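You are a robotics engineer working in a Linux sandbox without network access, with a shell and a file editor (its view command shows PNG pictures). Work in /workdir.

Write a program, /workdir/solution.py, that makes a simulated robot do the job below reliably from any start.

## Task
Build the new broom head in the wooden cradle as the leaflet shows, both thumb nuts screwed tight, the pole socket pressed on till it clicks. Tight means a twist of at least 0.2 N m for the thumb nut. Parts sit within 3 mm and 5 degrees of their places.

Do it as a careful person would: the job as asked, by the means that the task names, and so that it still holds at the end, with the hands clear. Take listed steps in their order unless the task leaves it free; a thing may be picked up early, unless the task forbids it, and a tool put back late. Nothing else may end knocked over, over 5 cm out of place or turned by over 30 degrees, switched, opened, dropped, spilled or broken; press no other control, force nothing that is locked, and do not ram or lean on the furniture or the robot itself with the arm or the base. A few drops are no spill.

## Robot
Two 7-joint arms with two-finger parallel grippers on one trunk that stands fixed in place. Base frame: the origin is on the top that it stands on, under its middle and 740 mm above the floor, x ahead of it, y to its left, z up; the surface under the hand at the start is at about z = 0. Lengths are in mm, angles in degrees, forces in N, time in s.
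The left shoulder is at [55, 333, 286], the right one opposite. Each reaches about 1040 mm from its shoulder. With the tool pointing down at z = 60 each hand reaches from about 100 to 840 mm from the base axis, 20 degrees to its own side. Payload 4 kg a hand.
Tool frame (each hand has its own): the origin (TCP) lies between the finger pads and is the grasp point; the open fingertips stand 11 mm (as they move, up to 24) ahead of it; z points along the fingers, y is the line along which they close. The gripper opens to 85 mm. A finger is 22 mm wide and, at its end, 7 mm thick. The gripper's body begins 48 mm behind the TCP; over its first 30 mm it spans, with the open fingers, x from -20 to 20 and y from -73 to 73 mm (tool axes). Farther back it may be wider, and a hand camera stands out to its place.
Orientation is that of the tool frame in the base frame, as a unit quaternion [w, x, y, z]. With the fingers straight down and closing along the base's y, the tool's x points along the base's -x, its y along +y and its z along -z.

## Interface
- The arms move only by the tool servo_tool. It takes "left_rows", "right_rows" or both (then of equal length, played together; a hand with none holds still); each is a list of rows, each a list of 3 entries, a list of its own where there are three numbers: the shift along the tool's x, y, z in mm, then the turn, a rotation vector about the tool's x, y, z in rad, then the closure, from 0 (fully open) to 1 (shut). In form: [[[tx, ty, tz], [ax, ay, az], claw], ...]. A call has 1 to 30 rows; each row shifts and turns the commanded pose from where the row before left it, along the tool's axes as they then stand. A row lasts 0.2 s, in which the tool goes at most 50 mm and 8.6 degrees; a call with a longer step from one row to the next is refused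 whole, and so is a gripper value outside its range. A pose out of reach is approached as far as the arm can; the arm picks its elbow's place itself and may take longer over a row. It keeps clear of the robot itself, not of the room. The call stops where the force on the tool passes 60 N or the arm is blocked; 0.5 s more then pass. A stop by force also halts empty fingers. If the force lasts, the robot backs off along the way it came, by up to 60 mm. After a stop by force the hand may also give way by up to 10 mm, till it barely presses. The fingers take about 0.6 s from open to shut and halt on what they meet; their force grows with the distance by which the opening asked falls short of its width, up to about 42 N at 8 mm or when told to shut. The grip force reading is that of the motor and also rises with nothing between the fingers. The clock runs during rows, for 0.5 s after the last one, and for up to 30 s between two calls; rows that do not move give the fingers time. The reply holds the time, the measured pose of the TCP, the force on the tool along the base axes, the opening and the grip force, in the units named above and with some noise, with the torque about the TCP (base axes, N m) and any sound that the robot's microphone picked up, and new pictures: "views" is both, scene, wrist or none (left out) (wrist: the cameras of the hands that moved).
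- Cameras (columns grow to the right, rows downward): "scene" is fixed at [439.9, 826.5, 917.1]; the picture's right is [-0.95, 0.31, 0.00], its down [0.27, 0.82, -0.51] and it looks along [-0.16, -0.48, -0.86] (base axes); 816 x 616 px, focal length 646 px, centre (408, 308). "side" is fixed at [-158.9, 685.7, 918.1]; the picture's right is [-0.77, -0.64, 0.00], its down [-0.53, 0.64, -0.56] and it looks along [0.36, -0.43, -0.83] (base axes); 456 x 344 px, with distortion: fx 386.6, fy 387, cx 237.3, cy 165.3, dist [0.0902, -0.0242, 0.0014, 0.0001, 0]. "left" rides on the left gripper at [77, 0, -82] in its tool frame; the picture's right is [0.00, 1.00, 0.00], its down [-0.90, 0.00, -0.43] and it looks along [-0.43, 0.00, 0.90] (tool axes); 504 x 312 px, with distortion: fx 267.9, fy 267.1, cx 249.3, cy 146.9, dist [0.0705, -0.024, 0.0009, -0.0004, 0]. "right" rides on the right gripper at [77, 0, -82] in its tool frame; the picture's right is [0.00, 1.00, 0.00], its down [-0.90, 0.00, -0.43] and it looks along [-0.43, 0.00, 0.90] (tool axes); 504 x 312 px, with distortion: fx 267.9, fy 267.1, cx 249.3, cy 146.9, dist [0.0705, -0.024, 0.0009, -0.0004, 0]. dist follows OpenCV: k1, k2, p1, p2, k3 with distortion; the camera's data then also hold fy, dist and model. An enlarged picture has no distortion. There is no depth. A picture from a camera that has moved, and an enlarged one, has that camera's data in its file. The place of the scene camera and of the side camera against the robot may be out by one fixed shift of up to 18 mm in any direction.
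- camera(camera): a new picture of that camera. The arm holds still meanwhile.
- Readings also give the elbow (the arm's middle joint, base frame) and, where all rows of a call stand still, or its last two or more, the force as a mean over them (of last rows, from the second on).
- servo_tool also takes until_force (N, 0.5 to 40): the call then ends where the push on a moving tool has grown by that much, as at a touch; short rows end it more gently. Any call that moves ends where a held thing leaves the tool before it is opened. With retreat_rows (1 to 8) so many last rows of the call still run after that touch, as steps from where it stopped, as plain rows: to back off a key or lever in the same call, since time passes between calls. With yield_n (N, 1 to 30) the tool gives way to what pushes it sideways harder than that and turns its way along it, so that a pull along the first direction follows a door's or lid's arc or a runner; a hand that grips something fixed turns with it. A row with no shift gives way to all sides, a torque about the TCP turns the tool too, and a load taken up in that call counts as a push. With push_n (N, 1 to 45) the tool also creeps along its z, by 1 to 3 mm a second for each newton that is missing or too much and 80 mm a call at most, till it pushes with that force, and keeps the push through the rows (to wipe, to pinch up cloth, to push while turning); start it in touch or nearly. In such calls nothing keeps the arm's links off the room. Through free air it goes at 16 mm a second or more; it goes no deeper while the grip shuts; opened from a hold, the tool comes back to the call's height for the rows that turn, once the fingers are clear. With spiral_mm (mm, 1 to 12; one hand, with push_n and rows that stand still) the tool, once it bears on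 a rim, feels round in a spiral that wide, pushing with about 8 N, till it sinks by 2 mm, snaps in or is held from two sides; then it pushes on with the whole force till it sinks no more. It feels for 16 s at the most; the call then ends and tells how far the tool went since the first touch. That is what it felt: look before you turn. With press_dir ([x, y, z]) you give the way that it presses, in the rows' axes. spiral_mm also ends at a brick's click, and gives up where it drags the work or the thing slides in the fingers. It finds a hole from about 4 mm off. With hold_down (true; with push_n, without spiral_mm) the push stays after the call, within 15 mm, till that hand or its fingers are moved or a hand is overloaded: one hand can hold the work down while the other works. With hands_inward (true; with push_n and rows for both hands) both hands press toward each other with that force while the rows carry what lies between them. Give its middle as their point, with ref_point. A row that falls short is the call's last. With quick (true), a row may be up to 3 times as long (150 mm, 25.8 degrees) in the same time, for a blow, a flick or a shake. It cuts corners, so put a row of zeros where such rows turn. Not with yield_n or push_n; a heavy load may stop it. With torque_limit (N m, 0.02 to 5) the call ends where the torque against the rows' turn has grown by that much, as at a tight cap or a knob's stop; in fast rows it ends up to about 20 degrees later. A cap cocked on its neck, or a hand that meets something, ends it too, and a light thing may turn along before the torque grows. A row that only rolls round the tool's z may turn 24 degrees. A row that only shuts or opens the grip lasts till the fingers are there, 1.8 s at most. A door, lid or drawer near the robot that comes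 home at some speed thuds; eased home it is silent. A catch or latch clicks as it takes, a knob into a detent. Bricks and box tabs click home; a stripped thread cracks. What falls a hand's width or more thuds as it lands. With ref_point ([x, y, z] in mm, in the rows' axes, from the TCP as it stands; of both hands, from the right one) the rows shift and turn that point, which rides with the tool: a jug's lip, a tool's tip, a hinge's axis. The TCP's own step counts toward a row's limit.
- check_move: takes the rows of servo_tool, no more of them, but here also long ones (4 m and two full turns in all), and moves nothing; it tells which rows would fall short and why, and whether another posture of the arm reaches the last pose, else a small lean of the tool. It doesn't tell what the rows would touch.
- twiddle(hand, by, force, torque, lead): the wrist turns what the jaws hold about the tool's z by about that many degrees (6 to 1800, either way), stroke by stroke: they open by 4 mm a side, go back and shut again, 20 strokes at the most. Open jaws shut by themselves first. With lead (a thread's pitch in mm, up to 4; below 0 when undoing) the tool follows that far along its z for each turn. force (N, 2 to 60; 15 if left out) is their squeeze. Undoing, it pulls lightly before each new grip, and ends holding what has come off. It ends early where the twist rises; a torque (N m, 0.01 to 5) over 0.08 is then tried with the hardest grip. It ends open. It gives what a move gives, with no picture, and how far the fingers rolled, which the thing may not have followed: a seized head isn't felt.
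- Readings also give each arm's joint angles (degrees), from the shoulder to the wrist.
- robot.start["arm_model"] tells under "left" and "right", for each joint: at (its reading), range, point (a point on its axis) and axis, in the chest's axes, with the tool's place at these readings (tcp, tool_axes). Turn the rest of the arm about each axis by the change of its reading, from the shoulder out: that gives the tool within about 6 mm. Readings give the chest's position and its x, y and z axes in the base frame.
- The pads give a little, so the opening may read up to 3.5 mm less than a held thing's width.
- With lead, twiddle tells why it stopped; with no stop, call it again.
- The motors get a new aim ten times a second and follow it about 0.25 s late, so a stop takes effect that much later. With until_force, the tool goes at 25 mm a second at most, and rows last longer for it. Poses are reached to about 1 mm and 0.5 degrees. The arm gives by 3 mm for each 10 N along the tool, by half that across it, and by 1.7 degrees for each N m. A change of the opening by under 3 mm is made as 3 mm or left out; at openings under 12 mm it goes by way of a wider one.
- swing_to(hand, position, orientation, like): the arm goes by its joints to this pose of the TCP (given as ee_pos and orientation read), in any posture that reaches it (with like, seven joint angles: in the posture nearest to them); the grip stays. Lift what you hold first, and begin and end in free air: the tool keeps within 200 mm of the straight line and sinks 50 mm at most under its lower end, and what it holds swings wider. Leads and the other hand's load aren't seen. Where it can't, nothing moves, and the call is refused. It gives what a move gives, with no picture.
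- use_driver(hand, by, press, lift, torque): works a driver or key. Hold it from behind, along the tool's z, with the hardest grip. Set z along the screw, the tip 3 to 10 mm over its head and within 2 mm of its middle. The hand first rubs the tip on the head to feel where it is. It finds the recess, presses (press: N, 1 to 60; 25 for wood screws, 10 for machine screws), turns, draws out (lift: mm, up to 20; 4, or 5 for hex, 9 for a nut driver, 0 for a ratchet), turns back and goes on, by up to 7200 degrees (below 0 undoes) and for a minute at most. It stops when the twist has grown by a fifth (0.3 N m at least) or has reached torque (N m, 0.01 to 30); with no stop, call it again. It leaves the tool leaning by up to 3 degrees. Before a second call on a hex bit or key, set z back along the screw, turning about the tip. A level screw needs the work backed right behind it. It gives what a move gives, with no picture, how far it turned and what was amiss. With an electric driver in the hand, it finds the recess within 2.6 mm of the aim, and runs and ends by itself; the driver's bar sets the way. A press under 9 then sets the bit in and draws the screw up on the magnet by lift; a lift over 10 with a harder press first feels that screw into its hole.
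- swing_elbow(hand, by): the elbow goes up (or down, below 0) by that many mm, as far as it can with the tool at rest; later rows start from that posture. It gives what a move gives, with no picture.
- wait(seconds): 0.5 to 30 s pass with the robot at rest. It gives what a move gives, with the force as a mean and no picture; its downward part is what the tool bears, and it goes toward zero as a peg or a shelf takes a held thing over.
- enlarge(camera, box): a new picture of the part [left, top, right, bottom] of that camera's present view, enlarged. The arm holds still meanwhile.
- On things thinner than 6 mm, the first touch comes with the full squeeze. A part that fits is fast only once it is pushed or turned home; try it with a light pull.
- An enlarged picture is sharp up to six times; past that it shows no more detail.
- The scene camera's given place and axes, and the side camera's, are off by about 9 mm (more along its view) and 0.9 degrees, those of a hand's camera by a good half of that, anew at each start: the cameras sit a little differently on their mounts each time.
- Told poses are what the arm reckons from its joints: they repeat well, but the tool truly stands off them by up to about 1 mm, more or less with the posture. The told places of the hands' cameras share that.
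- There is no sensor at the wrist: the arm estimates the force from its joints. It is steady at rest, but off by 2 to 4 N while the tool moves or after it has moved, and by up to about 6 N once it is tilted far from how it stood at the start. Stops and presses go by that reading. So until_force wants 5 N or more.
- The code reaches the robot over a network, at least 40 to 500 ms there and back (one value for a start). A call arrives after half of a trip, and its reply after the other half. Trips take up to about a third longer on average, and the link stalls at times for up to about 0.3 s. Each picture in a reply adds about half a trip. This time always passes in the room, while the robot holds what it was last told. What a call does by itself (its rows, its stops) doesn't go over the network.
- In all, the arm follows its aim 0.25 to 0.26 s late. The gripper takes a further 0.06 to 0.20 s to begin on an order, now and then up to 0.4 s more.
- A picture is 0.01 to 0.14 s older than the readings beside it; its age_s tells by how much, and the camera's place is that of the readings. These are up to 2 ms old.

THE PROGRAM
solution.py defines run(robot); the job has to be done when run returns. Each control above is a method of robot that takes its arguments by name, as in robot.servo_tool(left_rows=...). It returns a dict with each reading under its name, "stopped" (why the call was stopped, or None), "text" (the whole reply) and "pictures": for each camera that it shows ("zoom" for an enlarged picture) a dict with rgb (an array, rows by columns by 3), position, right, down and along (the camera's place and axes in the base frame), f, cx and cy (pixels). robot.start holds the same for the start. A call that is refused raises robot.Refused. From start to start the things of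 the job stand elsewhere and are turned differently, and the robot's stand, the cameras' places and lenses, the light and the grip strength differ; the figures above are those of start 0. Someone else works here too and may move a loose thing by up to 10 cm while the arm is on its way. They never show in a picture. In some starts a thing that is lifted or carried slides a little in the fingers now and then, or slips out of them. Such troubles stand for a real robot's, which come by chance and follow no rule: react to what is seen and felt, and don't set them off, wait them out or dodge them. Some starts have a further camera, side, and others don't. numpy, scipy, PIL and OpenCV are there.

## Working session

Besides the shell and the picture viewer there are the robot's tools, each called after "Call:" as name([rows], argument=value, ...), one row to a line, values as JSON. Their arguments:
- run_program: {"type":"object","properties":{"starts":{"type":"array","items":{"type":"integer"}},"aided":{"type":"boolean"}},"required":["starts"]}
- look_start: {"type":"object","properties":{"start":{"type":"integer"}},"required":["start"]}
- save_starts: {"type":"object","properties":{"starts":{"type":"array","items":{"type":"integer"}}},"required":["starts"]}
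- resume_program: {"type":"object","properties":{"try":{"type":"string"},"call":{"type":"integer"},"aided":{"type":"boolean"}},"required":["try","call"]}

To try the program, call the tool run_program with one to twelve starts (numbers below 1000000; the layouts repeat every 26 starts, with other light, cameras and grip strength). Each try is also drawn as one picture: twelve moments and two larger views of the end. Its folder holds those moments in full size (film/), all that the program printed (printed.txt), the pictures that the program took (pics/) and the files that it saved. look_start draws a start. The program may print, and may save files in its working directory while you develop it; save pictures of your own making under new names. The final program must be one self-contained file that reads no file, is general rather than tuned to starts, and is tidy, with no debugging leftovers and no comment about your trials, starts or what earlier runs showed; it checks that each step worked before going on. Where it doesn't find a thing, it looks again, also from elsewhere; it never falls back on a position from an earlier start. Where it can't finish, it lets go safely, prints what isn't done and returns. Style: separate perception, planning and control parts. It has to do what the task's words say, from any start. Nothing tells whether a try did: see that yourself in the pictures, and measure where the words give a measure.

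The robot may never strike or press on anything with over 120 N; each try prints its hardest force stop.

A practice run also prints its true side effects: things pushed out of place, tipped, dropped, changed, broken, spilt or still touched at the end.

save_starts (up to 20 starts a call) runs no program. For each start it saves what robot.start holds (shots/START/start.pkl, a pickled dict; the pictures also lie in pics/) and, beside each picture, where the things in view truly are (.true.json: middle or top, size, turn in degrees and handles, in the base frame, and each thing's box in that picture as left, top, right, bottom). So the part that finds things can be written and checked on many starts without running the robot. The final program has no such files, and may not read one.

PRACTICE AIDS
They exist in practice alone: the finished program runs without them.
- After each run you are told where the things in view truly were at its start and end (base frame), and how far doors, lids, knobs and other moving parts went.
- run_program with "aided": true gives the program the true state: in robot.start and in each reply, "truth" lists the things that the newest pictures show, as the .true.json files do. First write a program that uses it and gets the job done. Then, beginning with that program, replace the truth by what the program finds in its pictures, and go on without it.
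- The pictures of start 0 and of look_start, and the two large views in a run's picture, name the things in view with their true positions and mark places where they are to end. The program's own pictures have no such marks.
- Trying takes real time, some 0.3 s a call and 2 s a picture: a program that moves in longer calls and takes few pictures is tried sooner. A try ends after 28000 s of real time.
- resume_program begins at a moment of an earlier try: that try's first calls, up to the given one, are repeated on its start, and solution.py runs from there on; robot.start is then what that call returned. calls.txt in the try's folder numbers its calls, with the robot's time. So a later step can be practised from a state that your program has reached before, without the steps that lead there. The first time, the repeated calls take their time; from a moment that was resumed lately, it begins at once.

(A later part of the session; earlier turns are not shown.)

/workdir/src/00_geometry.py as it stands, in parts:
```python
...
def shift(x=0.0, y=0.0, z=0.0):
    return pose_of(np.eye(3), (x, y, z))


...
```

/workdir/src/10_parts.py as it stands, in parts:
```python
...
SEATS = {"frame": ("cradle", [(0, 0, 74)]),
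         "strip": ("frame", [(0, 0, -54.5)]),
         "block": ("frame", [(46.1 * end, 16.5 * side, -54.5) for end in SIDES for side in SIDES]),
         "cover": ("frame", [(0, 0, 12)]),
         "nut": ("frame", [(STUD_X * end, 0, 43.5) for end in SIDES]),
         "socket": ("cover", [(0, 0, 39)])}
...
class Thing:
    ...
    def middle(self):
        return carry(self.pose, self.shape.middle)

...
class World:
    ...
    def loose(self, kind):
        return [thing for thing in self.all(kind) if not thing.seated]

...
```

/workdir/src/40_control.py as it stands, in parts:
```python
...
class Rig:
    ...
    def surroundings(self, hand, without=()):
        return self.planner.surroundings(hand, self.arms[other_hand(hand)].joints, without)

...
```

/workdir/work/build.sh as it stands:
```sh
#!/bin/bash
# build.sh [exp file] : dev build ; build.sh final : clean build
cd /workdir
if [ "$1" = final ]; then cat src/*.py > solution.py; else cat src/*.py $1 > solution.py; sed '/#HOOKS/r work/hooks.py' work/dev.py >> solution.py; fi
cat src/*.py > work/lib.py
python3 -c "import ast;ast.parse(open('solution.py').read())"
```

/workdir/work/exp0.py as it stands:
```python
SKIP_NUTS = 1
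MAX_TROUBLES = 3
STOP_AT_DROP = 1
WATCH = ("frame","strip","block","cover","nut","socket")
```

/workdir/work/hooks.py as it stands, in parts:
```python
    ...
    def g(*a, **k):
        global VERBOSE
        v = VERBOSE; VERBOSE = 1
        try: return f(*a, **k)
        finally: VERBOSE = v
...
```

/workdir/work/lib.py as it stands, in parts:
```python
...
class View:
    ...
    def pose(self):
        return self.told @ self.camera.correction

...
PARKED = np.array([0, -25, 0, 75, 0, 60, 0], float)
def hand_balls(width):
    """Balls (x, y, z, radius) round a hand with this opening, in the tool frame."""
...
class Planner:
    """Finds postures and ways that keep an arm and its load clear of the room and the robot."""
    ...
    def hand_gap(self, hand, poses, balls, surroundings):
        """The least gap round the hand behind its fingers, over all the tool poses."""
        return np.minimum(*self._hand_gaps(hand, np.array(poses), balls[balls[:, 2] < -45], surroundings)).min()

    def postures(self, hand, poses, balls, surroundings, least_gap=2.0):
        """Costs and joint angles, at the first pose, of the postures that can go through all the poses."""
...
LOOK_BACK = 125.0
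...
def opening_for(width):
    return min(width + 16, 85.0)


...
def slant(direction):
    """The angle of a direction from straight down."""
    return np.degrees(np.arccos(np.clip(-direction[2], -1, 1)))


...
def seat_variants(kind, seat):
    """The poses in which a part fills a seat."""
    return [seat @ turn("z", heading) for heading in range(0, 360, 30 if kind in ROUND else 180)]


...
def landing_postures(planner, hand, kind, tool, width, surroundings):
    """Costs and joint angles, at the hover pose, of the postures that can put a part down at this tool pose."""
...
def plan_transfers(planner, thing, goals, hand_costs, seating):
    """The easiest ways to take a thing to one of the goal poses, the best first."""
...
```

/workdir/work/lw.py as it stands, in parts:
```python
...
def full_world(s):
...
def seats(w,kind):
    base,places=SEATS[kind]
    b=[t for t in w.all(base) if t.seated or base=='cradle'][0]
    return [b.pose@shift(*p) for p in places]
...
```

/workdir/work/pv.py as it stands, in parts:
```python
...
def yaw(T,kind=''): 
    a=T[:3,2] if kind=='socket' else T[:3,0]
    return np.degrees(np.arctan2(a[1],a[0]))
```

```bash
cd /workdir; cat src/50_scout.py src/60_job.py
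```

```text
# ======================================================================================
# Looking round
# ======================================================================================

COUNTS = {"leaflet": 1, "carton": 1, "cradle": 1, "frame": 1, "cover": 1, "strip": 1, "block": 4, "socket": 1,
          "nut": 2}
# Stations (eye, target) for looking over the table; y counts toward the hand's own side.
FIRST_STATIONS = [((340, 130, 520), (450, 100, 0)), ((340, 230, 520), (370, 490, 0)), ((400, 230, 500), (200, 260, 0))]
FURTHER_STATIONS = [((300, 20, 480), (200, 60, 0)), ((300, 330, 480), (520, 330, 0)), ((380, 280, 480), (230, 560, 0))]
LEAST_SUPPORT = 0.42
FALLEN_SUPPORT = 0.5


class Scout:
    """Takes the hand cameras round the table and keeps the world up to date."""

    def __init__(self, rig, world):
        self.rig, self.world = rig, world
        self.cameras = {hand: Camera() for hand in HANDS}

    def _view(self, hand, picture):
        arm, other = self.rig.arms[hand], self.rig.arms[other_hand(hand)]
        robot = np.r_[MAST_BALLS, self.rig.planner.body(hand, arm.joints)[:15],
                      self.rig.planner.body(other.hand, other.joints, other.width)] * (1, 1, 1, 0.9)
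        if arm.measured[2, 3] > 265:
            self.cameras[hand].learn_cast(picture["rgb"])
        return View(picture, self.cameras[hand], arm.measured, arm.width, robot)

    def view(self, hand):
        return self._view(hand, self.rig.arms[hand].picture())

    def zoom(self, hand, whole, points, margin):
        """An enlarged view of points that show in the whole view just taken."""
        box = whole.box_round(points, margin)
        if box[2] - box[0] > 0.8 * whole.size[0]:
            return whole
        return View(self.rig.arms[hand].picture(box), whole.camera, whole.tool, self.rig.arms[hand].width, whole.robot)

    def view_from(self, hand, poses, least_gap=12):
        """The view from the easiest of the tool poses in a list, or no view where none can be reached."""
        self.rig.park(other_hand(hand))
        try:
            self.rig.travel(hand, self.rig.ranked(hand, poses, least_gap))
        except NoWay:
            return []
        return [self.view(hand)]

    # ---- The whole table

    def overlook(self, stations, views):
        """Adds views from the stations to the given ones, and widens the known table by what they show."""
        for hand, side in zip(HANDS, (1, -1)):
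            for station in stations:
                eye, target = np.multiply(station, (1, side, 1))
                views += self.view_from(hand, [camera_pose(eye, target, heading)
                                               for heading in (0, 25, -25, 155, 180, 205)])
            back, left, right = table_extent(views)
            self.world.back = max(self.world.back, back - 25)
            self.world.left, self.world.right = max(self.world.left, left - 80), min(self.world.right, right + 80)
        return views

    def take_stock(self, views, bounds=None):
        """Adds the missing things that the views show, and returns the kinds that are still missing."""
        world = self.world
        for kind, count in COUNTS.items():
            known = [thing for thing in world.things if thing.kind in COUNTS]
            if len(world.all(kind)) < count:
                found = identify(kind, views, bounds or world.bounds(), known, count - len(world.all(kind)))
                world.things += found
                if found and kind + " holder" in SHAPES and not world.all(kind + " holder"):
                    world.things.append(holder_of(kind + " holder", found, views))
        return [kind for kind, count in COUNTS.items() if len(world.all(kind)) < count]

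    def calibrate(self, hand, overviews):
        """Turns the hand over the empty cradle to learn how its camera sits, and returns the new views."""
        cradle, views = self.world.all("cradle")[0], []
        for heading, along, height in [(-135, 0, 250), (-45, 0, 160), (45, 0, 250), (135, 0, 160),
                                       (90, 70, 200), (-90, -70, 200)]:
            for extra in (0, 60, 140):
                pose = cradle.pose @ shift(along, 0, height + extra) @ turn("z", heading) @ DOWN
                found = self.view_from(hand, [pose @ turn("x", lean) for lean in (0, -12, 12)])
                views += found
                if found:
                    break
        earlier = [view for view in overviews if view.camera is self.cameras[hand]]
        if calibrate(views + earlier, cradle, self.world.besides(cradle)) < 0.5:
            raise Trouble(f"the {hand} camera could not be calibrated on the cradle")
        return views

    def survey(self):
        """Finds all the things on the table and calibrates both cameras."""
        views = [self._view(hand, self.rig.robot.start["pictures"][hand]) for hand in HANDS]
        if self.take_stock(self.overlook(FIRST_STATIONS, views)):
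            self.world.things = []
            self.take_stock(self.overlook(FURTHER_STATIONS, views))
        if not (self.world.all("cradle") and self.world.all("leaflet")):
            raise Trouble("the cradle and the leaflet were not both found")
        self.world.floor = 0.0
        for hand in HANDS[::-1]:
            views += self.calibrate(hand, views)
        self.world.things = self.world.all("cradle")
        self.take_stock(views)

    # ---- Single things

    def _adopt(self, thing, seen):
        thing.score = seen.score
        if seen.score > LEAST_SUPPORT:
            thing.pose = seen.pose
        return seen.score > LEAST_SUPPORT

    def inspect(self, hand, thing):
        """Refines the place of a thing in front of the hand; False where it is not seen there."""
        close = self.zoom(hand, self.view(hand), thing.corners, 12)
        spread = [6, 6, 0, 0, 0, 0 if thing.kind in ROUND and abs(thing.pose[2, 2]) > 0.9 else 5]
        return self._adopt(thing, refine(thing, [close], spread, self.world.besides(thing)))

    def line_up(self, hand, base):
        """Refines the place of the part under the hand."""
        self._adopt(base, refine(base, [self.view(hand)], [3, 3, 0, 0, 0, 1], self.world.besides(base)))

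    def look_round(self, hand, point, distance, lean, count, thing=None):
        """Yields up to count views of a point from well apart, the easiest first; the thing must show in them."""
        self.rig.park(other_hand(hand))
        other = self.rig.arms[other_hand(hand)]
        robot = np.r_[MAST_BALLS, self.rig.planner.body(other.hand, other.joints, other.width)]
        eyes = {heading: point + distance * (turn("z", heading) @ turn("y", lean))[:3, 2]
                for heading in range(0, 360, 20)}
        if thing:
            shares = {heading: in_sight(thing, eye, self.world.besides(thing), robot) for heading, eye in eyes.items()}
            eyes = {heading: eye for heading, eye in eyes.items() if shares[heading] > 0.5 * max(shares.values())}
        for _ in range(count):
            poses = [camera_pose(eye, point, heading + roll) for heading, eye in eyes.items()
                     for roll in (0, 45, -45, 90, -90, 180)]
            for view in self.view_from(hand, poses, least_gap=22):
                side = unit((view.eye - point)[:2])
                eyes = {heading: eye for heading, eye in eyes.items() if unit((eye - point)[:2]) @ side < 0.3}
                yield view

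    def side_views(self, hand, thing, distance, margin):
        """Enlarged views of a thing from two sides."""
        return [self.zoom(hand, whole, thing.corners, margin)
                for whole in self.look_round(hand, thing.middle, distance, 50, 2, thing)]

    def examine(self, hand, thing):
        """Measures the whole pose of a thing from two sides; False where it is not seen there."""
        views, spread = self.side_views(hand, thing, 280, 16), [4, 4, 14, 3, 3, 0 if thing.kind in ROUND else 2]
        return self._adopt(thing, refine(thing, views, spread, self.world.besides(thing)))

    def tell_ends(self, hand, thing):
        """Finds out which way round a lying socket is."""
        views, others = self.side_views(hand, thing, 280, 12), self.world.besides(thing)
        turned = Thing(thing.kind, shift(*thing.middle) @ turn("z", 180) @ shift(*-thing.middle) @ thing.pose)
        return self._adopt(thing, max((refine(guess, views, [6, 6, 1, 0, 0, 6], others) for guess in (thing, turned)),
                                      key=lambda guess: guess.score))

    def watch(self, hand, thing, base):
        """Lets the other hand measure where a held thing is against the part under it."""
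        views = self.side_views(other_hand(hand), thing, 360, 30)
        self.rig.park(other_hand(hand))
        pads = self.rig.arms[hand].measured @ shift(z=12)
        seen_base = refine(base, views, [3, 3, 1, 0, 0, 1], self.world.besides(base, thing))
        seen = refine(thing, views, [10, 2, 12, 0, 8, 0], self.world.besides(thing), pads)
        if seen_base.score > LEAST_SUPPORT:
            seen.pose = base.pose @ inverse(seen_base.pose) @ seen.pose
        return self._adopt(thing, seen)

    # ---- Things that are not where they were

    def missing(self, kind):
        return len(self.world.all(kind)) < COUNTS[kind]

    def search(self, hand, point):
        """Looks again round a point, and over the whole table if a loose thing is still missing then."""
        world = self.world
        views = list(self.look_round(hand, np.r_[point[:2], 0], 430, 20, 3))
        for kind in SEATS:
            doubted = [thing for thing in world.loose(kind)
                       if not thing.fallen and np.linalg.norm(thing.middle[:2] - point[:2]) < 200]
            world.things = world.besides(*doubted, *(world.all(kind + " holder") if doubted else []))
        if set(self.take_stock(views, world.bounds(point, 260))) & set(SEATS):
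            self.take_stock(self.overlook(FIRST_STATIONS + FURTHER_STATIONS, views))

    def make_sure(self, guess):
        """Looks closely at where a fallen part seems to be, and returns it as it lies, or None."""
        hand, known, views = nearest_hand(guess), self.world.things, []
        for whole in self.look_round(hand, guess.middle, 300, 45, 3, guess):
            views.append(self.zoom(hand, whole, guess.corners, 25))
        reach = np.linalg.norm(guess.shape.high - guess.shape.low) / 2 + 35
        guesses = views and find_anyhow(guess.kind, views, self.world.bounds(guess.middle, reach), known, [guess.pose])
        thing = pin_down([*guesses, guess], views, known)
        thing.fallen = thing.examined = True
        return thing if thing.score > FALLEN_SUPPORT else None

    def find_fallen(self, hand, kind, point, likely):
        """Seeks a part that may lie anyhow or in one of the likely poses: round a point, then over the whole table."""
        world = self.world
        views = list(self.look_round(hand, np.r_[point[:2], 30], 430, 35, 3))
        for reach in (260, np.inf):
            if np.isinf(reach):
                self.overlook(FIRST_STATIONS + FURTHER_STATIONS, views)
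            guesses = find_anyhow(kind, views, world.bounds(point, reach), world.things, likely)
            for _ in range(3):
                thing = guesses and self.make_sure(guesses[0])
                if thing:
                    world.things.append(thing)
                    return thing
                guesses = [guess for guess in guesses if np.linalg.norm(guess.middle - guesses[0].middle) > 50]
        return None


# ======================================================================================
# The job
# ======================================================================================

SEATED = 3.0  # a part this near the level of its seat is in it
NUT_TORQUE = 0.4


class Builder:
    """Puts the broom head together, part by part."""

    def __init__(self, robot):
        self.world = World(robot.start)
        self.rig = Rig(robot, self.world)
        self.scout = Scout(self.rig, self.world)
        self.hand = HANDS[0]
        self.thing = None  # the part being worked on
        self.held = None  # its pose in the tool frame
        self.origin = None  # where it was taken from

    @property
    def arm(self):
        return self.rig.arms[self.hand]

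    def base_of(self, kind):
        return self.world.all(SEATS[kind][0])[0]

    def seat(self, kind, place):
        return self.base_of(kind).pose @ shift(*place)

    def hand_costs(self):
        return {hand: 0.0 if hand == self.hand else 0.7 for hand in HANDS}

    # ---- Taking and setting down

    def face(self, hand, tool, joints):
        """Brings an open hand to where it looks at the part from behind a tool pose."""
        self.rig.park(other_hand(hand))
        self.hand = hand
        self.arm.grip(85)
        self.rig.travel(hand, [(tool @ shift(z=-LOOK_BACK), joints)])

    def approach(self, transfer):
        """Comes up to the part, looking from afar and from near; False where it has to be planned anew."""
        thing, known = self.thing, self.thing.pose
        self.face(transfer.hand, known @ transfer.grasp, transfer.joints)
        for back in (55, LOOK_BACK, None):
            seen = self.scout.inspect(self.hand, thing)
            if seen and max(difference(known, thing.pose)) > 12:
                return False
            if seen and back != 55:
                return True
            if not seen and back != LOOK_BACK:
                raise Trouble(f"the {thing.kind} is not where it was")
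            self.arm.move(thing.pose @ transfer.grasp @ shift(z=-back))

    def pick(self, transfer):
        """Takes and lifts the part in front of the hand."""
        arm, thing = self.arm, self.thing
        tool = thing.pose @ transfer.grasp
        arm.closure = closure_for(opening_for(transfer.width))
        arm.move(tool @ shift(z=-45), rest=2)
        arm.move(tool @ shift(z=-30), speed=40)
        if arm.home_in(tool, speed=25, until_force=10)["stopped"]:
            raise Trouble(f"the fingers met something on their way to the {thing.kind}")
        arm.grip(0)
        if abs(arm.width - transfer.width) > 3.5:
            raise Trouble(f"the fingers did not close on the {thing.kind}")
        arm.held_width, self.origin, thing.handled = arm.width, thing.pose, True
        lift = lift_way(thing, self.world)
        self.held = motion(step_of(inverse(arm.measured) @ tool) * (1, 0, 1, 0, 1, 0)) @ inverse(transfer.grasp)
        self.lift(lift)

    def lift(self, way):
        """Raises the held part by the shifts of a way, gently at first."""
        arm, start = self.arm, self.arm.aim
        for step in way:
            gentle = start[:3, 3] + step - arm.aim[:3, 3]
            arm.move(shift(*gentle * min(1, 35 / np.linalg.norm(gentle))) @ arm.aim, speed=50)
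            if np.linalg.norm(gentle) > 35:
                arm.move(shift(*step) @ start)
        self.thing.pose = arm.aim @ self.held

    def lift_clear(self):
        self.thing.pose = self.arm.aim @ self.held
        self.lift(lift_way(self.thing, self.world)[-1:] * UPWARD)

    def carry_to(self, goals):
        """Takes the held part over the easiest of the goal poses, and returns that one."""
        arm, thing, balls = self.arm, self.thing, self.thing.shape.balls()
        self.world.things.remove(thing)
        self.rig.loads[self.hand] = np.c_[carry(self.held, balls[:, :3]), balls[:, 3]]
        options = []
        for goal in goals:
            tool = goal @ inverse(self.held)
            costs, joints = landing_postures(self.rig.planner, self.hand, thing.kind, tool, arm.width,
                                             self.rig.surroundings(self.hand))
            if len(costs):
                costs = costs + np.abs(joints - arm.joints).max(1) / 120
                options.append((costs.min(), goal, hover(thing.kind, tool), joints[costs.argmin()]))
        options.sort(key=lambda option: option[0])
        try:
            return options[self.rig.travel(self.hand, [option[2:] for option in options])][1]
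        finally:
            thing.pose = arm.measured @ self.held
            self.world.things.append(thing)
            self.rig.loads[self.hand] = np.zeros((0, 4))

    def lower(self, goal, feel):
        """Lowers the held part till it bears, feeling round where it meets a rim; returns its height over the goal."""
        arm, depth, tool = self.arm, SEAT_DEPTH[self.thing.kind], goal @ inverse(self.held)
        arm.move(raised(tool, depth + 22))
        arm.move(raised(tool, depth + 5), speed=25, until_force=8)
        height, before = arm.touch_down(tool), np.inf
        while feel and 2.5 < height < before - 2:
            arm.feel_round()
            height, before = arm.touch_down(shift(*(arm.measured - tool)[:2, 3]) @ tool), height
        self.thing.pose = arm.measured @ self.held
        return height

    def measure_hold(self, base):
        """Learns from the other hand's camera how the part now sits in the fingers; False where that sees nothing."""
        self.thing.pose = self.arm.measured @ self.held
        seen = self.scout.watch(self.hand, self.thing, base)
        self.held = inverse(self.arm.measured) @ self.thing.pose
        return seen

    def insert(self, goal):
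        """Brings the held part into its seat. Where it stops off its level, the other hand looks why."""
        thing, base = self.thing, self.base_of(self.thing.kind)
        on_base = inverse(base.pose) @ goal
        for _ in range(3):
            if thing.kind != "frame":
                self.scout.line_up(self.hand, base)
            goal = base.pose @ on_base
            if thing.fallen:
                self.arm.move(raised(goal @ inverse(self.held), SEAT_DEPTH[thing.kind] + 22), speed=50)
                self.measure_hold(base)
            if abs(self.lower(goal, feel=True)) < 2.5:
                return
            if self.measure_hold(base) and thing.height_over(goal) < SEATED:
                return
            self.lift_clear()
        raise Trouble(f"the {thing.kind} did not go into its place")

    def set_down(self, goal):
        """Sets the held part down away from the broom head."""
        self.lower(goal, feel=goal[2, 3] > 3 and goal[2, 2] > 0.9)
        self.thing.pose[2, 3] = goal[2, 3]

    def release(self):
        arm = self.arm
        arm.grip(opening_for(arm.width))
        arm.move(arm.aim @ shift(z=-35), speed=60)
        arm.closure = 0.0
        arm.move(arm.aim @ shift(z=35 - LOOK_BACK))

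    def let_go(self):
        """Frees the working hand: what it holds goes back where it came from, or else straight down."""
        if self.arm.held_width:
            try:
                self.lift_clear()
                self.set_down(self.carry_to([self.origin]))
            except Dropped:
                pass
            except Trouble:
                self.arm.touch_down(raised(self.arm.measured, -self.thing.corners[:, 2].min()))
        self.release()

    def bring(self, kind, place):
        """One go at taking a loose part to its place, or to somewhere from which that is easier."""
        for thing in self.world.loose(kind):
            if kind == "socket" and not thing.examined:
                self.thing = thing
                if not self.scout.tell_ends(nearest_hand(thing), thing):
                    raise Trouble(f"the {kind} is not where it was")
                thing.examined = True
        seats = seat_variants(kind, self.seat(kind, place))
        plans = [(thing, *plan_move(self.rig.planner, thing, seats, self.hand_costs()))
                 for thing in self.world.loose(kind)]
        if not any(plan[1] for plan in plans):
            raise NoWay(f"no {kind} was found that a hand can take")
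        self.thing, transfers, goals = min((plan for plan in plans if plan[1]), key=lambda plan: plan[1][0].cost)
        if not self.approach(transfers[0]):
            return
        self.pick(transfers[0])
        if goals is not seats:
            self.set_down(self.carry_to(goals))
            self.release()
            if self.thing.fallen:
                self.find_again(kind, self.thing.middle, anyhow=True)
            return
        self.insert(self.carry_to(goals))
        self.release()
        if not self.scout.examine(self.hand, self.thing):
            raise Trouble(f"the {kind} is not where it was let go")
        self.note_seat(self.thing)

    def note_seat(self, thing):
        """Marks a part as seated if it was seen in one of its places."""
        for seat in [self.seat(thing.kind, place) for place in SEATS[thing.kind][1]]:
            if thing.height_over(seat) < SEATED:
                thing.seated = True
                if thing.kind not in ROUND:
                    thing.level(seat[2, 3])

    def find_again(self, kind, point, anyhow):
        """Looks for the part being worked on: as it stood at the start, or else however it may lie."""
        likely = [self.seat(kind, place) for place in SEATS[kind][1] if not self.occupant(kind, place)]
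        if anyhow and self.thing in self.world.loose(kind):
            self.world.things.remove(self.thing)
            likely += [self.thing.pose] + ([self.origin] if self.thing.handled else [])
        else:
            self.scout.search(self.hand, point)
        if self.scout.missing(kind):
            thing = self.scout.find_fallen(self.hand, kind, point, likely)
            if thing:
                self.note_seat(thing)

    # ---- Screwing and pressing

    def get_over(self, height, width):
        """Brings a hand straight over the seated part, and returns its pose at this height on the part."""
        hand, tool, joints = plan_upright(self.rig.planner, self.thing, height, width, self.hand_costs())
        self.face(hand, tool, joints)
        if self.thing.kind == "nut" and not self.scout.inspect(hand, self.thing):
            raise Trouble("the nut is not on its stud")
        tool[:2, 3] = self.thing.pose[:2, 3]
        self.arm.closure = closure_for(width)
        self.arm.move(raised(tool, 35), rest=2)
        self.arm.move(raised(tool, 22), speed=40)
        return tool

    def tighten(self):
        """Screws the nut down, and tells whether the twist rose to the torque."""
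        if self.arm.home_in(self.get_over(27, 42), speed=25, until_force=10)["stopped"]:
            raise Trouble("the fingers met something on their way to the nut")
        for _ in range(5):
            reason = self.arm.screw(1800, NUT_TORQUE, 1)["stopped"]
            if reason:
                return "torque asked" in reason
        return False

    def press(self):
        """Presses the socket down with the shut fingers, and tells whether it was heard to click."""
        tool = self.get_over(60 + fingertip(0), 0)
        self.arm.touch_down(tool)
        clicked = any("heard: snap" in self.arm.move(self.arm.aim, rest=10, push_n=force)["text"]
                      for force in (25, 45))
        self.arm.move(raised(self.arm.aim, 40))
        return clicked

    def fasten(self, place):
        """Screws or presses the seated part home, and tells whether it was felt and seen to get there."""
        thing = self.thing
        felt = self.tighten() if thing.kind == "nut" else self.press()
        self.release()
        if not self.scout.examine(self.hand, thing):
            thing.seated = False
            raise Trouble(f"the {thing.kind} has come off")
        return felt and thing.height_over(raised(self.seat(thing.kind, place), -HOME_TRAVEL[thing.kind])) < SEATED

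    # ---- The whole job

    def occupant(self, kind, place):
        """The part that is seated at a place, if any."""
        spot = self.seat(kind, place)[:2, 3]
        return next((thing for thing in self.world.all(kind)
                     if thing.seated and np.linalg.norm(thing.pose[:2, 3] - spot) < 10), None)

    def check_base(self, kind):
        base = self.base_of(kind)
        known = base.pose
        if not self.scout.examine(self.hand, base) or base.height_over(known) > 2 * SEATED:
            raise Trouble(f"the {base.kind} is no longer in its place")
        base.pose = known

    def install(self, kind, place):
        """Fills one place, going on from what is then seen where a step does not work out."""
        troubles = []
        self.thing = None
        for _ in range(12):
            try:
                if not self.occupant(kind, place):
                    self.bring(kind, place)
                    continue
                self.thing = self.occupant(kind, place)
                if kind not in HOME_TRAVEL or self.fasten(place):
                    return
            except Trouble as trouble:
                troubles.append(trouble)
                thing = self.thing
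                point = trouble.point if isinstance(trouble, Dropped) else (thing or self.base_of(kind)).middle
                self.let_go()
                self.find_again(kind, point, len(troubles) % 2 == 0 or bool(thing and (thing.handled or thing.fallen)))
                self.check_base(kind)
        raise Trouble(f"the {kind} could not be fitted" + (f": {troubles[-1]}" if troubles else ""))

    def build(self):
        self.scout.survey()
        for kind, (_, places) in SEATS.items():
            for place in places:
                self.install(kind, place)
        for hand in HANDS:
            self.rig.park(hand)


def run(robot):
    Builder(robot).build()
```

```bash
cd /workdir; cat work/dev.py work/hooks.py work/lw.py work/tf.py work/st.py work/sub.py work/nn.py; ls runs
```

```text
# ---- dev wrapper
import pickle, time
np.set_printoptions(precision=1, suppress=True, linewidth=200)
LOG = []; STATES = {}; VERBOSE = globals().get('VERBOSE', 0); RESUME = globals().get('RESUME'); B = []; NOTE = open('notes.txt', 'w')
KINDS = {'slotted frame':'frame','bristle block':'block','squeegee strip':'strip','head cover':'cover','thumb nut':'nut','pole socket':'socket'}
def note(*a):
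    print(f'[{len(LOG)-1}]', *a, file=NOTE, flush=True)
def _state():
    b = B[0]; w = b.world
    return dict(things=[(t.kind, t.pose.copy(), t.seated) for t in w.things], room=(w.left, w.right, w.back, w.floor), hand=b.hand,
                cams={h: (c.correction.copy(), np.median(c.table_pixels, axis=0)[None] if len(c.table_pixels) else c.table_pixels) for h, c in b.scout.cameras.items()},
                arms={h: (a.aim.copy(), a.closure) for h, a in b.rig.arms.items()})
class Rec:
    def __init__(s, r):
        s.r = r; s.start = r.start; s.Refused = r.Refused; s.t0 = time.time()
        if RESUME:
            L, S = pickle.load(open(f'/workdir/runs/{RESUME[0]}/log.pkl', 'rb')); LOG.extend(L[:RESUME[1] + 1]); STATES.update({k: v for k, v in S.items() if k <= RESUME[1]})
            s.start = dict(L[0][2])
            for n, k, o in LOG[1:]: s.start.update({a: b for a, b in o.items() if a != 'pictures'})
            s.state = S[RESUME[1] + 1]
        else: LOG.append(('start', {}, r.start))
    def __getattr__(s, n):
        def f(**k):
            st = _state() if B else None
            try: o = getattr(s.r, n)(**k)
            except s.Refused as e:
                note('   REFUSED', n, {a: np.round(b, 2) for a, b in k.items() if a in ('position', 'like')}, e); raise
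            STATES[len(LOG)] = st; LOG.append((n, k, o))
            if 'clock' in o:
                h = k.get('hand', 'left' if 'left_rows' in k else 'right')
                extra = [l for l in o['text'].split('\n') if not l.startswith(('left', 'right', 'clock', 'chest', 'stops so', 'stopped'))]
                odd = o['stopped'] and 'as much as was asked' not in o['stopped'] and 'it sank and' not in o['stopped']; extra = [e for e in extra if 'since the first' not in e]
                if VERBOSE or odd or extra:
                    note(f"   {o['clock']:.0f}s/{time.time()-s.t0:.0f} {n[:5]} {h[0]}", o[h + '_ee_pos'], 'w', o[h + '_gripper_width'], 'j7', o[h + '_joint angles'][6], 'F%s M%s' % (o[h + '_ft_force'], o[h + '_moment']),
                      {a: b for a, b in k.items() if a in ('until_force', 'push_n', 'spiral_mm')} or '', (o['stopped'] or '')[:160], *extra)
            return o
        return f
def _wrap(cls, name, show):
    if not hasattr(cls, name): return
    f = getattr(cls, name)
    def g(self, *a, **k):
        pre = show(self, a, None, None)
        try: r = f(self, *a, **k)
        except Trouble as e: note(name, 'TROUBLE', e); raise
        note(name, show(self, a, r, pre)); return r
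    setattr(cls, name, g)
def _st(T): return (step_of(T) * [1, 1, 1, 57.3, 57.3, 57.3]).round(1)
def _true(t):
    for n, k, o in LOG[:-4:-1]:
        c = [np.array(x['centre']) - t.middle for x in o.get('truth', []) if KINDS.get(x['name']) == t.kind]
        if c: return f' TRUE-EST {min(c, key=np.linalg.norm)}'
    return ''
_init = Builder.__init__
def _binit(s, robot):
    _init(s, robot); B.append(s)
    if RESUME:
        st = robot.state; s.hand = st['hand']; w = s.world; w.left, w.right, w.back, w.floor = st['room']
        for k, p, seated in st['things']: w.things.append(Thing(k, p)); w.things[-1].seated = seated
        for h in HANDS:
            s.scout.cameras[h].correction, s.scout.cameras[h].table_pixels = st['cams'][h]
            s.rig.arms[h].aim, s.rig.arms[h].closure = st['arms'][h]
        s.scout.survey = lambda: None
Builder.__init__ = _binit
#HOOKS
_run = run
def run(robot):
    try: _run(Rec(robot))
    finally: pickle.dump((LOG, STATES), open('log.pkl', 'wb'))
def _s_inspect(s, a, r, pre):
    t = a[1]
    if pre is None: return t.pose.copy()
    return f'{t.kind} {a[0][0]} {r} sup {t.score:.2f} mid {t.middle} moved {_st(inverse(pre) @ t.pose)}' + _true(t)
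def _s_touch(s, a, r, pre):
    return 1 if pre is None else f'err {s.measured[:3,3]-a[0][:3,3]} F {s.readings[s.hand+"_ft_force"]}'
for _n in ('inspect', 'line_up', 'examine', 'tell_ends', 'watch'): _wrap(Scout, _n, _s_inspect)
_wrap(Arm, 'touch_down', _s_touch)
_wrap(Scout, 'take_stock', lambda s, a, r, pre: 1 if pre is None else f'missing {r} ' + ' '.join(f'{t.kind[:2]}{t.score:.2f}' for t in s.world.things))
_wrap(Builder, 'pick', lambda s, a, r, pre: 1 if pre is None else f'{a[0].hand} cost {a[0].cost:.1f} tilt {slant(s.arm.aim[:3,2]):.0f} w {s.arm.width} t {s.arm.readings["clock"]:.0f}')
_wrap(Builder, 'bring', lambda s, a, r, pre: 1 if pre is None else f'----- seated {s.thing.seated} h {s.thing.height_over(s.seat(*a)):.1f} real {time.time()-s.rig.robot.t0:.0f}')
_wrap(Builder, 'fasten', lambda s, a, r, pre: 1 if pre is None else f'----- {r} h {s.thing.height_over(raised(s.seat(s.thing.kind, a[0]), -HOME_TRAVEL[s.thing.kind])):.1f}')
_wrap(Builder, 'let_go', lambda s, a, r, pre: 1)
def _verbose(cls, name):
    f = getattr(cls, name)
    def g(*a, **k):
        global VERBOSE
        v = VERBOSE; VERBOSE = 1
        try: return f(*a, **k)
        finally: VERBOSE = v
    setattr(cls, name, g)
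if globals().get('TALK'): _verbose(Builder, 'press'); _verbose(Builder, 'tighten')
if globals().get('SKIP_NUTS'):
    _fasten = Builder.fasten; Builder.fasten = lambda s, p: s.thing.kind == 'nut' or _fasten(s, p)
_wrap(Arm, 'feel_round', lambda s, a, r, pre: s.measured if pre is None else f'{s.measured[:3,3]-pre[:3,3]}')
if globals().get('WATCH'):
    _lower = Builder.lower
    def _lw(s, goal, feel):
        h = _lower(s, goal, feel)
        if feel and s.thing.kind in WATCH and not getattr(s.thing, 'w', 0): s.thing.w = 1; return 99
        return h
    Builder.lower = _lw
if globals().get('STOP_AT_DROP'):
    _search = Scout.search
    def _se(s, hand, point):
        if any('thud' in o.get('text', '') or 'left the tool' in (o.get('stopped') or '') for n, k, o in LOG[-12:]):
            list(s.look_round(hand, np.r_[point[:2], 0], 430, 20, 3)); raise SystemExit('dropped')
        _search(s, hand, point)
    Scout.search = _se
if globals().get('MAX_TROUBLES'):
    _lg = Builder.let_go; _N = []
    def _lg2(s):
        _N.append(1)
        if len(_N) > MAX_TROUBLES: raise SystemExit('too many troubles')
        _lg(s)
    Builder.let_go = _lg2
"""worlds from the truth of saved starts"""
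from pv import *
def truth_world(s):
    st=pickle.load(open(f'/workdir/shots/{s}/start.pkl','rb'));seen={}
    for f in glob.glob(f'/workdir/shots/{s}/pics/*.true.json'):
        d=json.load(open(f))
        for t in (d if isinstance(d,list) else d['things']): seen[(t['name'],tuple(t['centre']))]=t
    w=World(st);w.floor=0
    for t in seen.values():
        if t['name'] in KIND: w.things.append(Thing(KIND[t['name']],rest_pose(KIND[t['name']],*t['centre'][:2],t.get('yaw',t.get('turn')))))
    return st,w
def full_world(s):
    st,w=truth_world(s)
    A=s in (0,2,4,8,9,10,16,17)
    c=w.all('carton')[0].middle[:2] if w.all('carton') else np.array([660,-130 if A else -530])
    if s==19: c=np.array([610,-480])
    if s==10: c=np.array([630,-200])
    if not w.all('carton'): w.things.append(Thing('carton',rest_pose('carton',*c,-96)))
    w.things.append(Thing('cradle',rest_pose('cradle',c[0]-360,c[1]+440,-90)))
    w.back=c[0]+80-25; w.right=c[1]-290+20; w.left=c[1]+1110-20
    return st,w
def seats(w,kind):
    base,places=SEATS[kind]
    b=[t for t in w.all(base) if t.seated or base=='cradle'][0]
    return [b.pose@shift(*p) for p in places]
if __name__=='__main__':
  for s in range(20):
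    st,w=full_world(s);pl=Planner(st,w);out=[];t0=time.time()
    for kind in SEATS:
        for seat in seats(w,kind):
            t=(w.loose(kind)or[None])[0]
            if t is None: out.append(kind+'?');continue
            goals=seat_variants(kind,seat);tr,g=plan_move(pl,t,goals,dict(left=0,right=0))
            if g is not goals: out.append(f'VIA{g[0][:2,3].round()}{yaw(g[0],kind):.0f}:{tr[0].hand[0]}{tr[0].cost:.1f}');t.pose=g[0];tr,g=plan_move(pl,t,goals,dict(left=0,right=0));assert g is goals
            if tr:
                b=tr[0];tilt=np.degrees(np.arccos(np.clip(-(t.pose@b.grasp)[2,2],-1,1)))
                out.append(f'{kind[:2]}:{b.hand[0]}{b.cost:.1f}'+(f'/{tilt:.0f}' if tilt>1 else ''))
            else: out.append(f'{kind}:NONE{t.middle[:2].round()}')
            t.pose=seat;t.seated=True
    print(s,*out,round(time.time()-t0))
"""offline test of the finder: tf.py RUN first last kind"""
from st import *
run,a,b,kind=sys.argv[1],int(sys.argv[2]),int(sys.argv[3]),sys.argv[4]
L,views,_=load(run);vs=[v for v in views if a<=v.i<=b and not v.zoom]
things=vs[0].things
lost=[t for t in things if t.kind==kind and not t.seated and t.middle[2]>70]
known=[t for t in things if t not in lost]
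c=np.mean([v.eye for v in vs],0)
for x in {(tuple(x['centre']),x['yaw'],x['tilt']) for v in vs for x in v.truth if KIND.get(x['name'])==kind}: print('true',x)
t0=time.time();G=find_anyhow(kind,vs,(30,560,c[1]-300,c[1]+300),known);print(time.time()-t0)
for g in G[:10]: print(round(g.score,2),g.middle,'yaw %.0f tilt %.0f'%(yaw(g.pose,kind),np.degrees(np.arccos(g.pose[2,2]))))
mont([draw(v,[G[0]],2) for v in vs[:3]],3,'/workdir/work/m.png',None,.6)
from pv import *
def state(run,i):
    L,S=pickle.load(open(f'/workdir/runs/{run}/log.pkl','rb'));st=L[0][2];R=dict(st)
    for n,k,o in L[:i+1]: R.update(o)
    s=S[i+1] if i+1 in S else S[i];w=World(st);w.left,w.right,w.back,w.floor=s['room']
    for k,p,se in s['things']: w.things.append(Thing(k,p));w.things[-1].seated=se
    return L,R,w,Planner(st,w)
def sub(f,a,b):
    f='/workdir/src/'+[n for n in __import__('os').listdir('/workdir/src') if n.startswith(f)][0]
    s=open(f).read(); assert s.count(a)==1,(f,a,s.count(a)); open(f,'w').write(s.replace(a,b))
def cut(f,a,b,new):
    """replace from a up to (not including) b"""
    f='/workdir/src/'+[n for n in __import__('os').listdir('/workdir/src') if n.startswith(f)][0]
    s=open(f).read(); assert s.count(a)==1,(f,a,s.count(a)); i=s.index(a); j=s.index(b,i+1) if b else len(s); open(f,'w').write(s[:i]+new+s[j:])
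"""compact notes"""
import sys,re
for r in sys.argv[1:]:
    print('==',r); out=''
    for l in open(f'/workdir/runs/{r}/notes.txt'):
        l=l.strip(); m=re.match(r'\[(\d+)\] +(\w+) (.*)',l)
        if not m: print(l); continue
        i,w,rest=m.groups(); te=re.search(r'TRUE-EST \[(.*)\]',rest); e=''
        if te:
            v=[float(x) for x in te[1].split()]; e='e%.1f'%max(map(abs,v)) if max(map(abs,v))<1.95 else 'E'+str(v).replace(' ','')
        if 'TROUBLE' in rest: out+=f' [{i}]{w} {rest}' if w!='bring' or rest not in out else ''
        elif w in('inspect','line_up','examine','tell_ends','watch'):
            p=rest.split(); out+=f" {w[:2]}{'' if p[2]!='False' else '!'}{p[4][1:]}{e}"
        elif w=='touch_down': out+=' td'+re.search(r'err \[(.*?)\]',rest)[1].split()[2]
        elif w=='feel_round': out+=' ~'
        elif w=='pick': p=rest.split(); out+=f' pick[{i}]{p[0][0]}{p[4]}'
        elif w in('bring','fasten'): out+=' '+rest.replace('----- ','').replace('seated ','').replace('real ','r')+'\n'
        elif w=='take_stock': out+=f' ts[{i}]'+(rest if 'missing []' not in rest else '')+('\n' if int(i)<60 else '')
        elif w=='let_go': out+=' letgo'
        else: out+=' {'+l[:230]+'}'
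    print(out)
002_start0
003_start0
004_start0
005_start0
006_start0
007_start0
008_start0
008_start1
009_start12
009_start13
009_start16
009_start17
009_start19
009_start2
009_start3
009_start4
009_start5
009_start8
010_start12
010_start3
010_start4
011_start3
012_start4
013_start4
014_start0
014_start1
014_start2
014_start5
014_start6
015_start2
016_start7
```

```bash
cd /workdir/work; cat pv.py; sed -i "s/rest_pose(KIND\[t\['name'\]\],\*t\['centre'\]\[:2\],t.get('yaw',t.get('turn')))/rest_pose(KIND[t['name']],*t['centre'][:2],t.get('yaw',t.get('turn'))+90*(KIND[t['name']]=='socket'))/" lw.py; ./build.sh work/exp0.py; time python3 lw.py
```

```text
import sys,pickle,glob,time,json
sys.path.insert(0,'/workdir/work')
from lib import *
import lib
from mont import mont
np.set_printoptions(precision=2,suppress=True,linewidth=170)
KIND={'slotted frame':'frame','bristle block':'block','squeegee strip':'strip','head cover':'cover','thumb nut':'nut','pole socket':'socket','bristle holder':'block holder','strip holder':'strip holder','leaflet':'leaflet','refill carton':'carton'}
def load(run):
    L=pickle.load(open(glob.glob(f'/workdir/runs/{run}/log.pkl')[0],'rb'));L,S=L if isinstance(L,tuple) else (L,{});st=L[0][2]
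    world=World(st);pl=Planner(st,world);cams={h:Camera() for h in HANDS};R=dict(st);views=[];truth={}
    for i,(n,k,o) in enumerate(L):
        R.update(o)
        for t in o.get('truth',[]): truth.setdefault((t['name'],tuple(t['centre'])),t)
        for c,p in o.get('pictures',{}).items():
            h=k['camera'] if c=='zoom' else c
            if h not in HANDS: continue
            tool=pose_of(Rotation.from_quat(np.roll(R[h+'_orientation'],-1)).as_matrix(),R[h+'_ee_pos'])
            if c!='zoom': cams[h].learn_cast(p['rgb'])
            oh=other_hand(h)
            v=View(p,cams[h],tool,R[h+'_gripper_width'],np.r_[MAST_BALLS,pl.body(h,R[h+'_joint angles'])[:15],pl.body(oh,R[oh+'_joint angles'])]*[1,1,1,.9]);v.i=i;v.hand=h;v.rgb=p['rgb'];v.zoom=c=='zoom';v.w=R[h+'_gripper_width'];v.truth=o.get('truth',[]);views.append(v)
            if S.get(i):
                v.things=[]
                for kk,pp,se in S[i]['things']: v.things.append(Thing(kk,pp));v.things[-1].seated=se
                cams[h].correction=S[max(S)]['cams'][h][0]
    return L,views,[t for t in truth.values() if t['name'] in KIND]
def draw(v,things,sc=1,gain=1.2,gamma=1,mask=False):
    im=255*(v.rgb[...,::-1]/255.*gain).clip(0,1)**gamma
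    if mask: im[...,2]=np.where(v.mask()>.5,im[...,2],im[...,2]*.5+90)
    im=cv2.resize(im.astype(np.uint8),None,fx=sc,fy=sc,interpolation=cv2.INTER_CUBIC)
    for t in things:
        e=Edges(v,t,[o for o in things if o is not t],0)
        if not len(e.points): continue
        off,w=e.nearest(np.zeros(len(e.points)),1.)
        for a,b in zip(e.pixels,w): 
            x,y=int(a[0]*sc),int(a[1]*sc);im[y:y+1+(sc>1),x:x+1+(sc>1)]=(0,255,255) if b>.4 else(0,0,255)
    return im
def yaw(T,kind=''): 
    a=T[:3,2] if kind=='socket' else T[:3,0]
    return np.degrees(np.arctan2(a[1],a[0]))
0 fr:r3.5/15 st:l0.2 bl:l0.9 bl:l1.0/15 bl:l1.0/15 bl:l1.0/15 co:r1.0/15 nu:l0.0 nu:l0.0 VIA[ 430. -160.]-180:r2.2 so:l9.7/45 3
1 fr:r0.0 st:r0.0 bl:r2.2/15 bl:r1.0/15 bl:r0.0 bl:r0.9/15 co:r1.0/15 nu:r0.0 nu:l0.0 VIA[ 301. -461.]135:r1.5 so:l11.7/32 3
2 fr:l2.6/15 st:l0.2 bl:l0.9 bl:l1.0/15 bl:l0.7 bl:l1.0/15 co:l0.7 nu:l0.9/15 nu:r0.0 so:l12.8/60 2
3 fr:r0.0 st:l0.0 bl:r0.0 bl:l1.0/15 bl:r0.0 bl:l1.0/15 co:l1.0/15 nu:r0.0 nu:r1.3/15 VIA[ 301. -461.]135:r0.9 so:l11.7/32 3
4 fr:r0.1 st:l1.2/15 bl:l5.6/30 bl:l1.7/15 bl:l1.0/15 bl:l1.0/15 co:r0.4 nu:l1.0/15 nu:r0.0 VIA[ 390. -160.]-180:r1.0 so:l9.8/45 4
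5 fr:l1.3 st:l0.0 bl:r0.0 bl:r1.0/15 bl:r0.0 bl:r0.9/15 co:l1.9 nu:l0.2 nu:l0.5 so:r12.0/30 3
6 fr:l0.0 st:l0.0 bl:r0.0 bl:l1.0/15 bl:r0.0 bl:l0.9/15 co:l2.4 nu:r1.3/15 nu:r0.0 so:r10.0/45 3
7 fr:r0.0 st:l0.0 bl:r0.0 bl:l1.0/15 bl:r0.0 bl:l0.9/15 co:r0.9/15 nu:r0.6 nu:r0.0 so:r12.1/32 2
8 fr:l0.7 st:l0.2 bl:l1.1/15 bl:l1.0/15 bl:l5.3/30 bl:r2.9/15 co:r2.2/15 nu:l0.0 nu:r0.0 VIA[ 310. -120.]-180:l0.0 so:l10.3/45 3
9 fr:l0.7 st:l0.2 bl:l1.1/15 bl:l1.0/15 bl:l3.9/30 bl:l1.8/15 co:l6.0/30 nu:r2.7/15 nu:r0.0 VIA[310. -40.]-180:l0.9 so:r10.9/30 3
10 fr:r0.0 st:l0.7 bl:l1.8/15 bl:l1.0/15 bl:l0.5 bl:l1.0/15 co:l1.0/15 nu:l0.7 nu:l0.0 so:l14.1/32 2
11 fr:l0.0 st:l0.0 bl:r0.5 bl:l1.0/15 bl:r0.0 bl:l1.0/15 co:r0.3 nu:r0.0 nu:l1.0/15 so:l9.2/45 3
12 fr:l0.0 st:r0.0 bl:r0.0 bl:r0.9/15 bl:r0.0 bl:r0.9/15 co:r0.1 nu:l1.0/15 nu:r0.1 VIA[ 320. -510.]90:r1.1 so:l9.7/45 4
13 fr:l0.0 st:l0.0 bl:r0.4 bl:r1.0/15 bl:r0.0 bl:l0.9/15 co:r1.7/15 nu:l0.4 nu:r0.3 VIA[ 301. -461.]135:r0.9 so:l12.2/32 2
14 fr:l0.0 st:l0.0 bl:r0.0 bl:r0.9/15 bl:r0.0 bl:l0.9/15 co:r1.7/15 nu:l1.5/15 nu:r0.1 VIA[ 421. -501.]135:r1.3 so:l9.4/45 3
15 fr:l0.0 st:l0.0 bl:r1.9/15 bl:r1.0/15 bl:r0.0 bl:l0.9/15 co:l1.7 nu:l0.0 nu:r0.0 so:r10.5/45 2
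16 fr:r0.0 st:l1.1/15 bl:l5.3/30 bl:l2.4/15 bl:l2.4/15 bl:l1.0/15 co:l1.3/15 nu:r1.0/15 nu:r4.3/15 VIA[ 301. -301.]135:l0.9 so:l9.4/45 4
17 fr:r2.7 st:l0.2 bl:l0.9 bl:l1.0/15 bl:l1.4/15 bl:l1.0/15 co:l0.3 nu:l0.0 nu:r0.0 so:r11.9/60 3
18 fr:l0.4 st:l0.0 bl:r0.0 bl:r1.0/15 bl:r0.0 bl:l1.0/15 co:r0.5 nu:l0.2 nu:l1.6/15 so:l11.8/32 2
19 fr:r0.0 st:l0.0 bl:r1.1/15 bl:l1.0/15 bl:r0.0 bl:r1.1/15 co:l0.4 nu:l4.5/15 nu:l0.0 VIA[ 301. -501.]135:r4.7 so:l11.7/32 3
real	0m57.663s
user	0m57.696s
sys	0m0.087s
```

```bash
cd /workdir/work; cat > a.py <<'E'
from lw import *
for s in range(20):
    st,w=full_world(s);pl=Planner(st,w)
    for kind in SEATS:
        for seat in seats(w,kind):
            t=(w.loose(kind)or[None])[0]
            if t is None: continue
            if kind=='socket':
                goals=seat_variants(kind,seat);tr=plan_transfers(pl,t,goals,dict(left=0,right=0),True)
                o=[]
                for b in tr[:3]:
                    tool=t.pose@b.grasp; sur=pl.surroundings(b.hand,PARKED,[t]); hb=hand_balls(opening_for(b.width))
                    c,j=pl.postures(b.hand,[tool@shift(z=-LOOK_BACK),tool],hb,sur)
                    lc=[(landing_postures(pl,b.hand,kind,g@b.grasp,b.width,sur)[0].min(initial=np.inf)) for g in goals]
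                    o.append(f'{b.hand[0]} {b.cost:.1f} sl {slant(tool[:3,2]):.0f} roll {np.degrees(np.arcsin(tool[2,1])):.0f} post {c.min():.1f} gap {pl.hand_gap(b.hand,[tool],hb,sur):.0f} land {min(lc):.1f} |')
                print(s,t.middle[:2].round(),round(yaw(t.pose,kind)),*o[:2])
            t.pose=seat;t.seated=True
E
python3 a.py; grep -n "def plan_move" -A22 src_v1/*.py | cut -d- -f3- | head -40
```

```text
0 [531.  52.] -27
1 [ 500. -380.] 31
2 [398. 161.] 78 l 12.8 sl 60 roll 0 post 3.1 gap 10 land 2.2 | l 13.4 sl 46 roll 12 post 0.8 gap 18 land 4.7 |
3 [ 362. -336.] -150 l 19.8 sl 32 roll 12 post 8.2 gap 26 land 8.4 | l 20.0 sl 32 roll -12 post 7.8 gap 26 land 8.9 |
4 [356. 156.] -116 l 16.0 sl 32 roll -12 post 4.6 gap 4 land 8.1 | l 17.1 sl 32 roll 12 post 4.5 gap 4 land 9.4 |
5 [ 487. -494.] -176 r 12.0 sl 30 roll 0 post 1.0 gap 62 land 9.1 | r 12.6 sl 30 roll -0 post 1.5 gap 46 land 9.2 |
6 [ 343. -318.] -63 r 10.0 sl 45 roll 0 post 1.0 gap 50 land 4.8 | r 11.1 sl 30 roll -0 post 0.1 gap 46 land 9.2 |
7 [ 341. -293.] -113 r 12.1 sl 32 roll -12 post 0.5 gap 56 land 8.3 | r 12.1 sl 45 roll 0 post 3.2 gap 50 land 4.8 |
8 [ 223. -134.] -132
9 [234. 118.] 75
10 [ 524. -136.] 69 l 14.1 sl 32 roll -12 post 2.7 gap 9 land 8.2 | r 15.8 sl 32 roll -12 post 4.1 gap 9 land 8.5 |
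11 [ 118. -240.] 80 l 9.2 sl 45 roll 0 post 0.2 gap 39 land 4.8 | r 11.1 sl 45 roll 0 post 2.1 gap 47 land 4.8 |
12 [ 360. -261.] -142 l 17.1 sl 32 roll 12 post 5.4 gap 29 land 8.3 | l 17.2 sl 32 roll -12 post 5.0 gap 29 land 8.9 |
13 [ 289. -377.] 163
14 [ 384. -243.] 176
15 [ 381. -404.] -50 r 10.5 sl 45 roll 0 post 1.5 gap 50 land 4.8 | r 11.1 sl 30 roll -0 post 0.0 gap 46 land 9.2 |
16 [ 113. -186.] -115
17 [115.  75.] -47 r 11.9 sl 60 roll 0 post 1.6 gap 19 land 2.3 | l 12.3 sl 60 roll 0 post 2.1 gap 19 land 2.2 |
18 [ 420. -296.] 151 l 11.8 sl 32 roll -12 post 0.1 gap 28 land 8.4 | l 13.8 sl 30 roll 0 post 2.6 gap 9 land 9.3 |
19 [ 297. -221.] -146
src_v1/35_grasps.py:145:def plan_move(planner, thing, goals, hand_costs):
    """Transfers and their goals: to the given goals, or else to a place on the table from which they are easier."""
    direct = plan_transfers(planner, thing, goals, hand_costs)
    limit = direct[0].cost - 6 if direct else np.inf
    if limit < 10 or thing.corners[:, 2].min() > 3:
        return direct, goals
    start = thing.pose
    for pose in staging_poses(thing, planner.world):
        thing.pose = pose
        onward = plan_transfers(planner, thing, goals, dict.fromkeys(HANDS, 0))
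        thing.pose = start
        if onward and onward[0].cost < min(limit, 13):
            there = plan_transfers(planner, thing, [pose], hand_costs)
            if there:
                return there, [pose]
    return direct, goals
```

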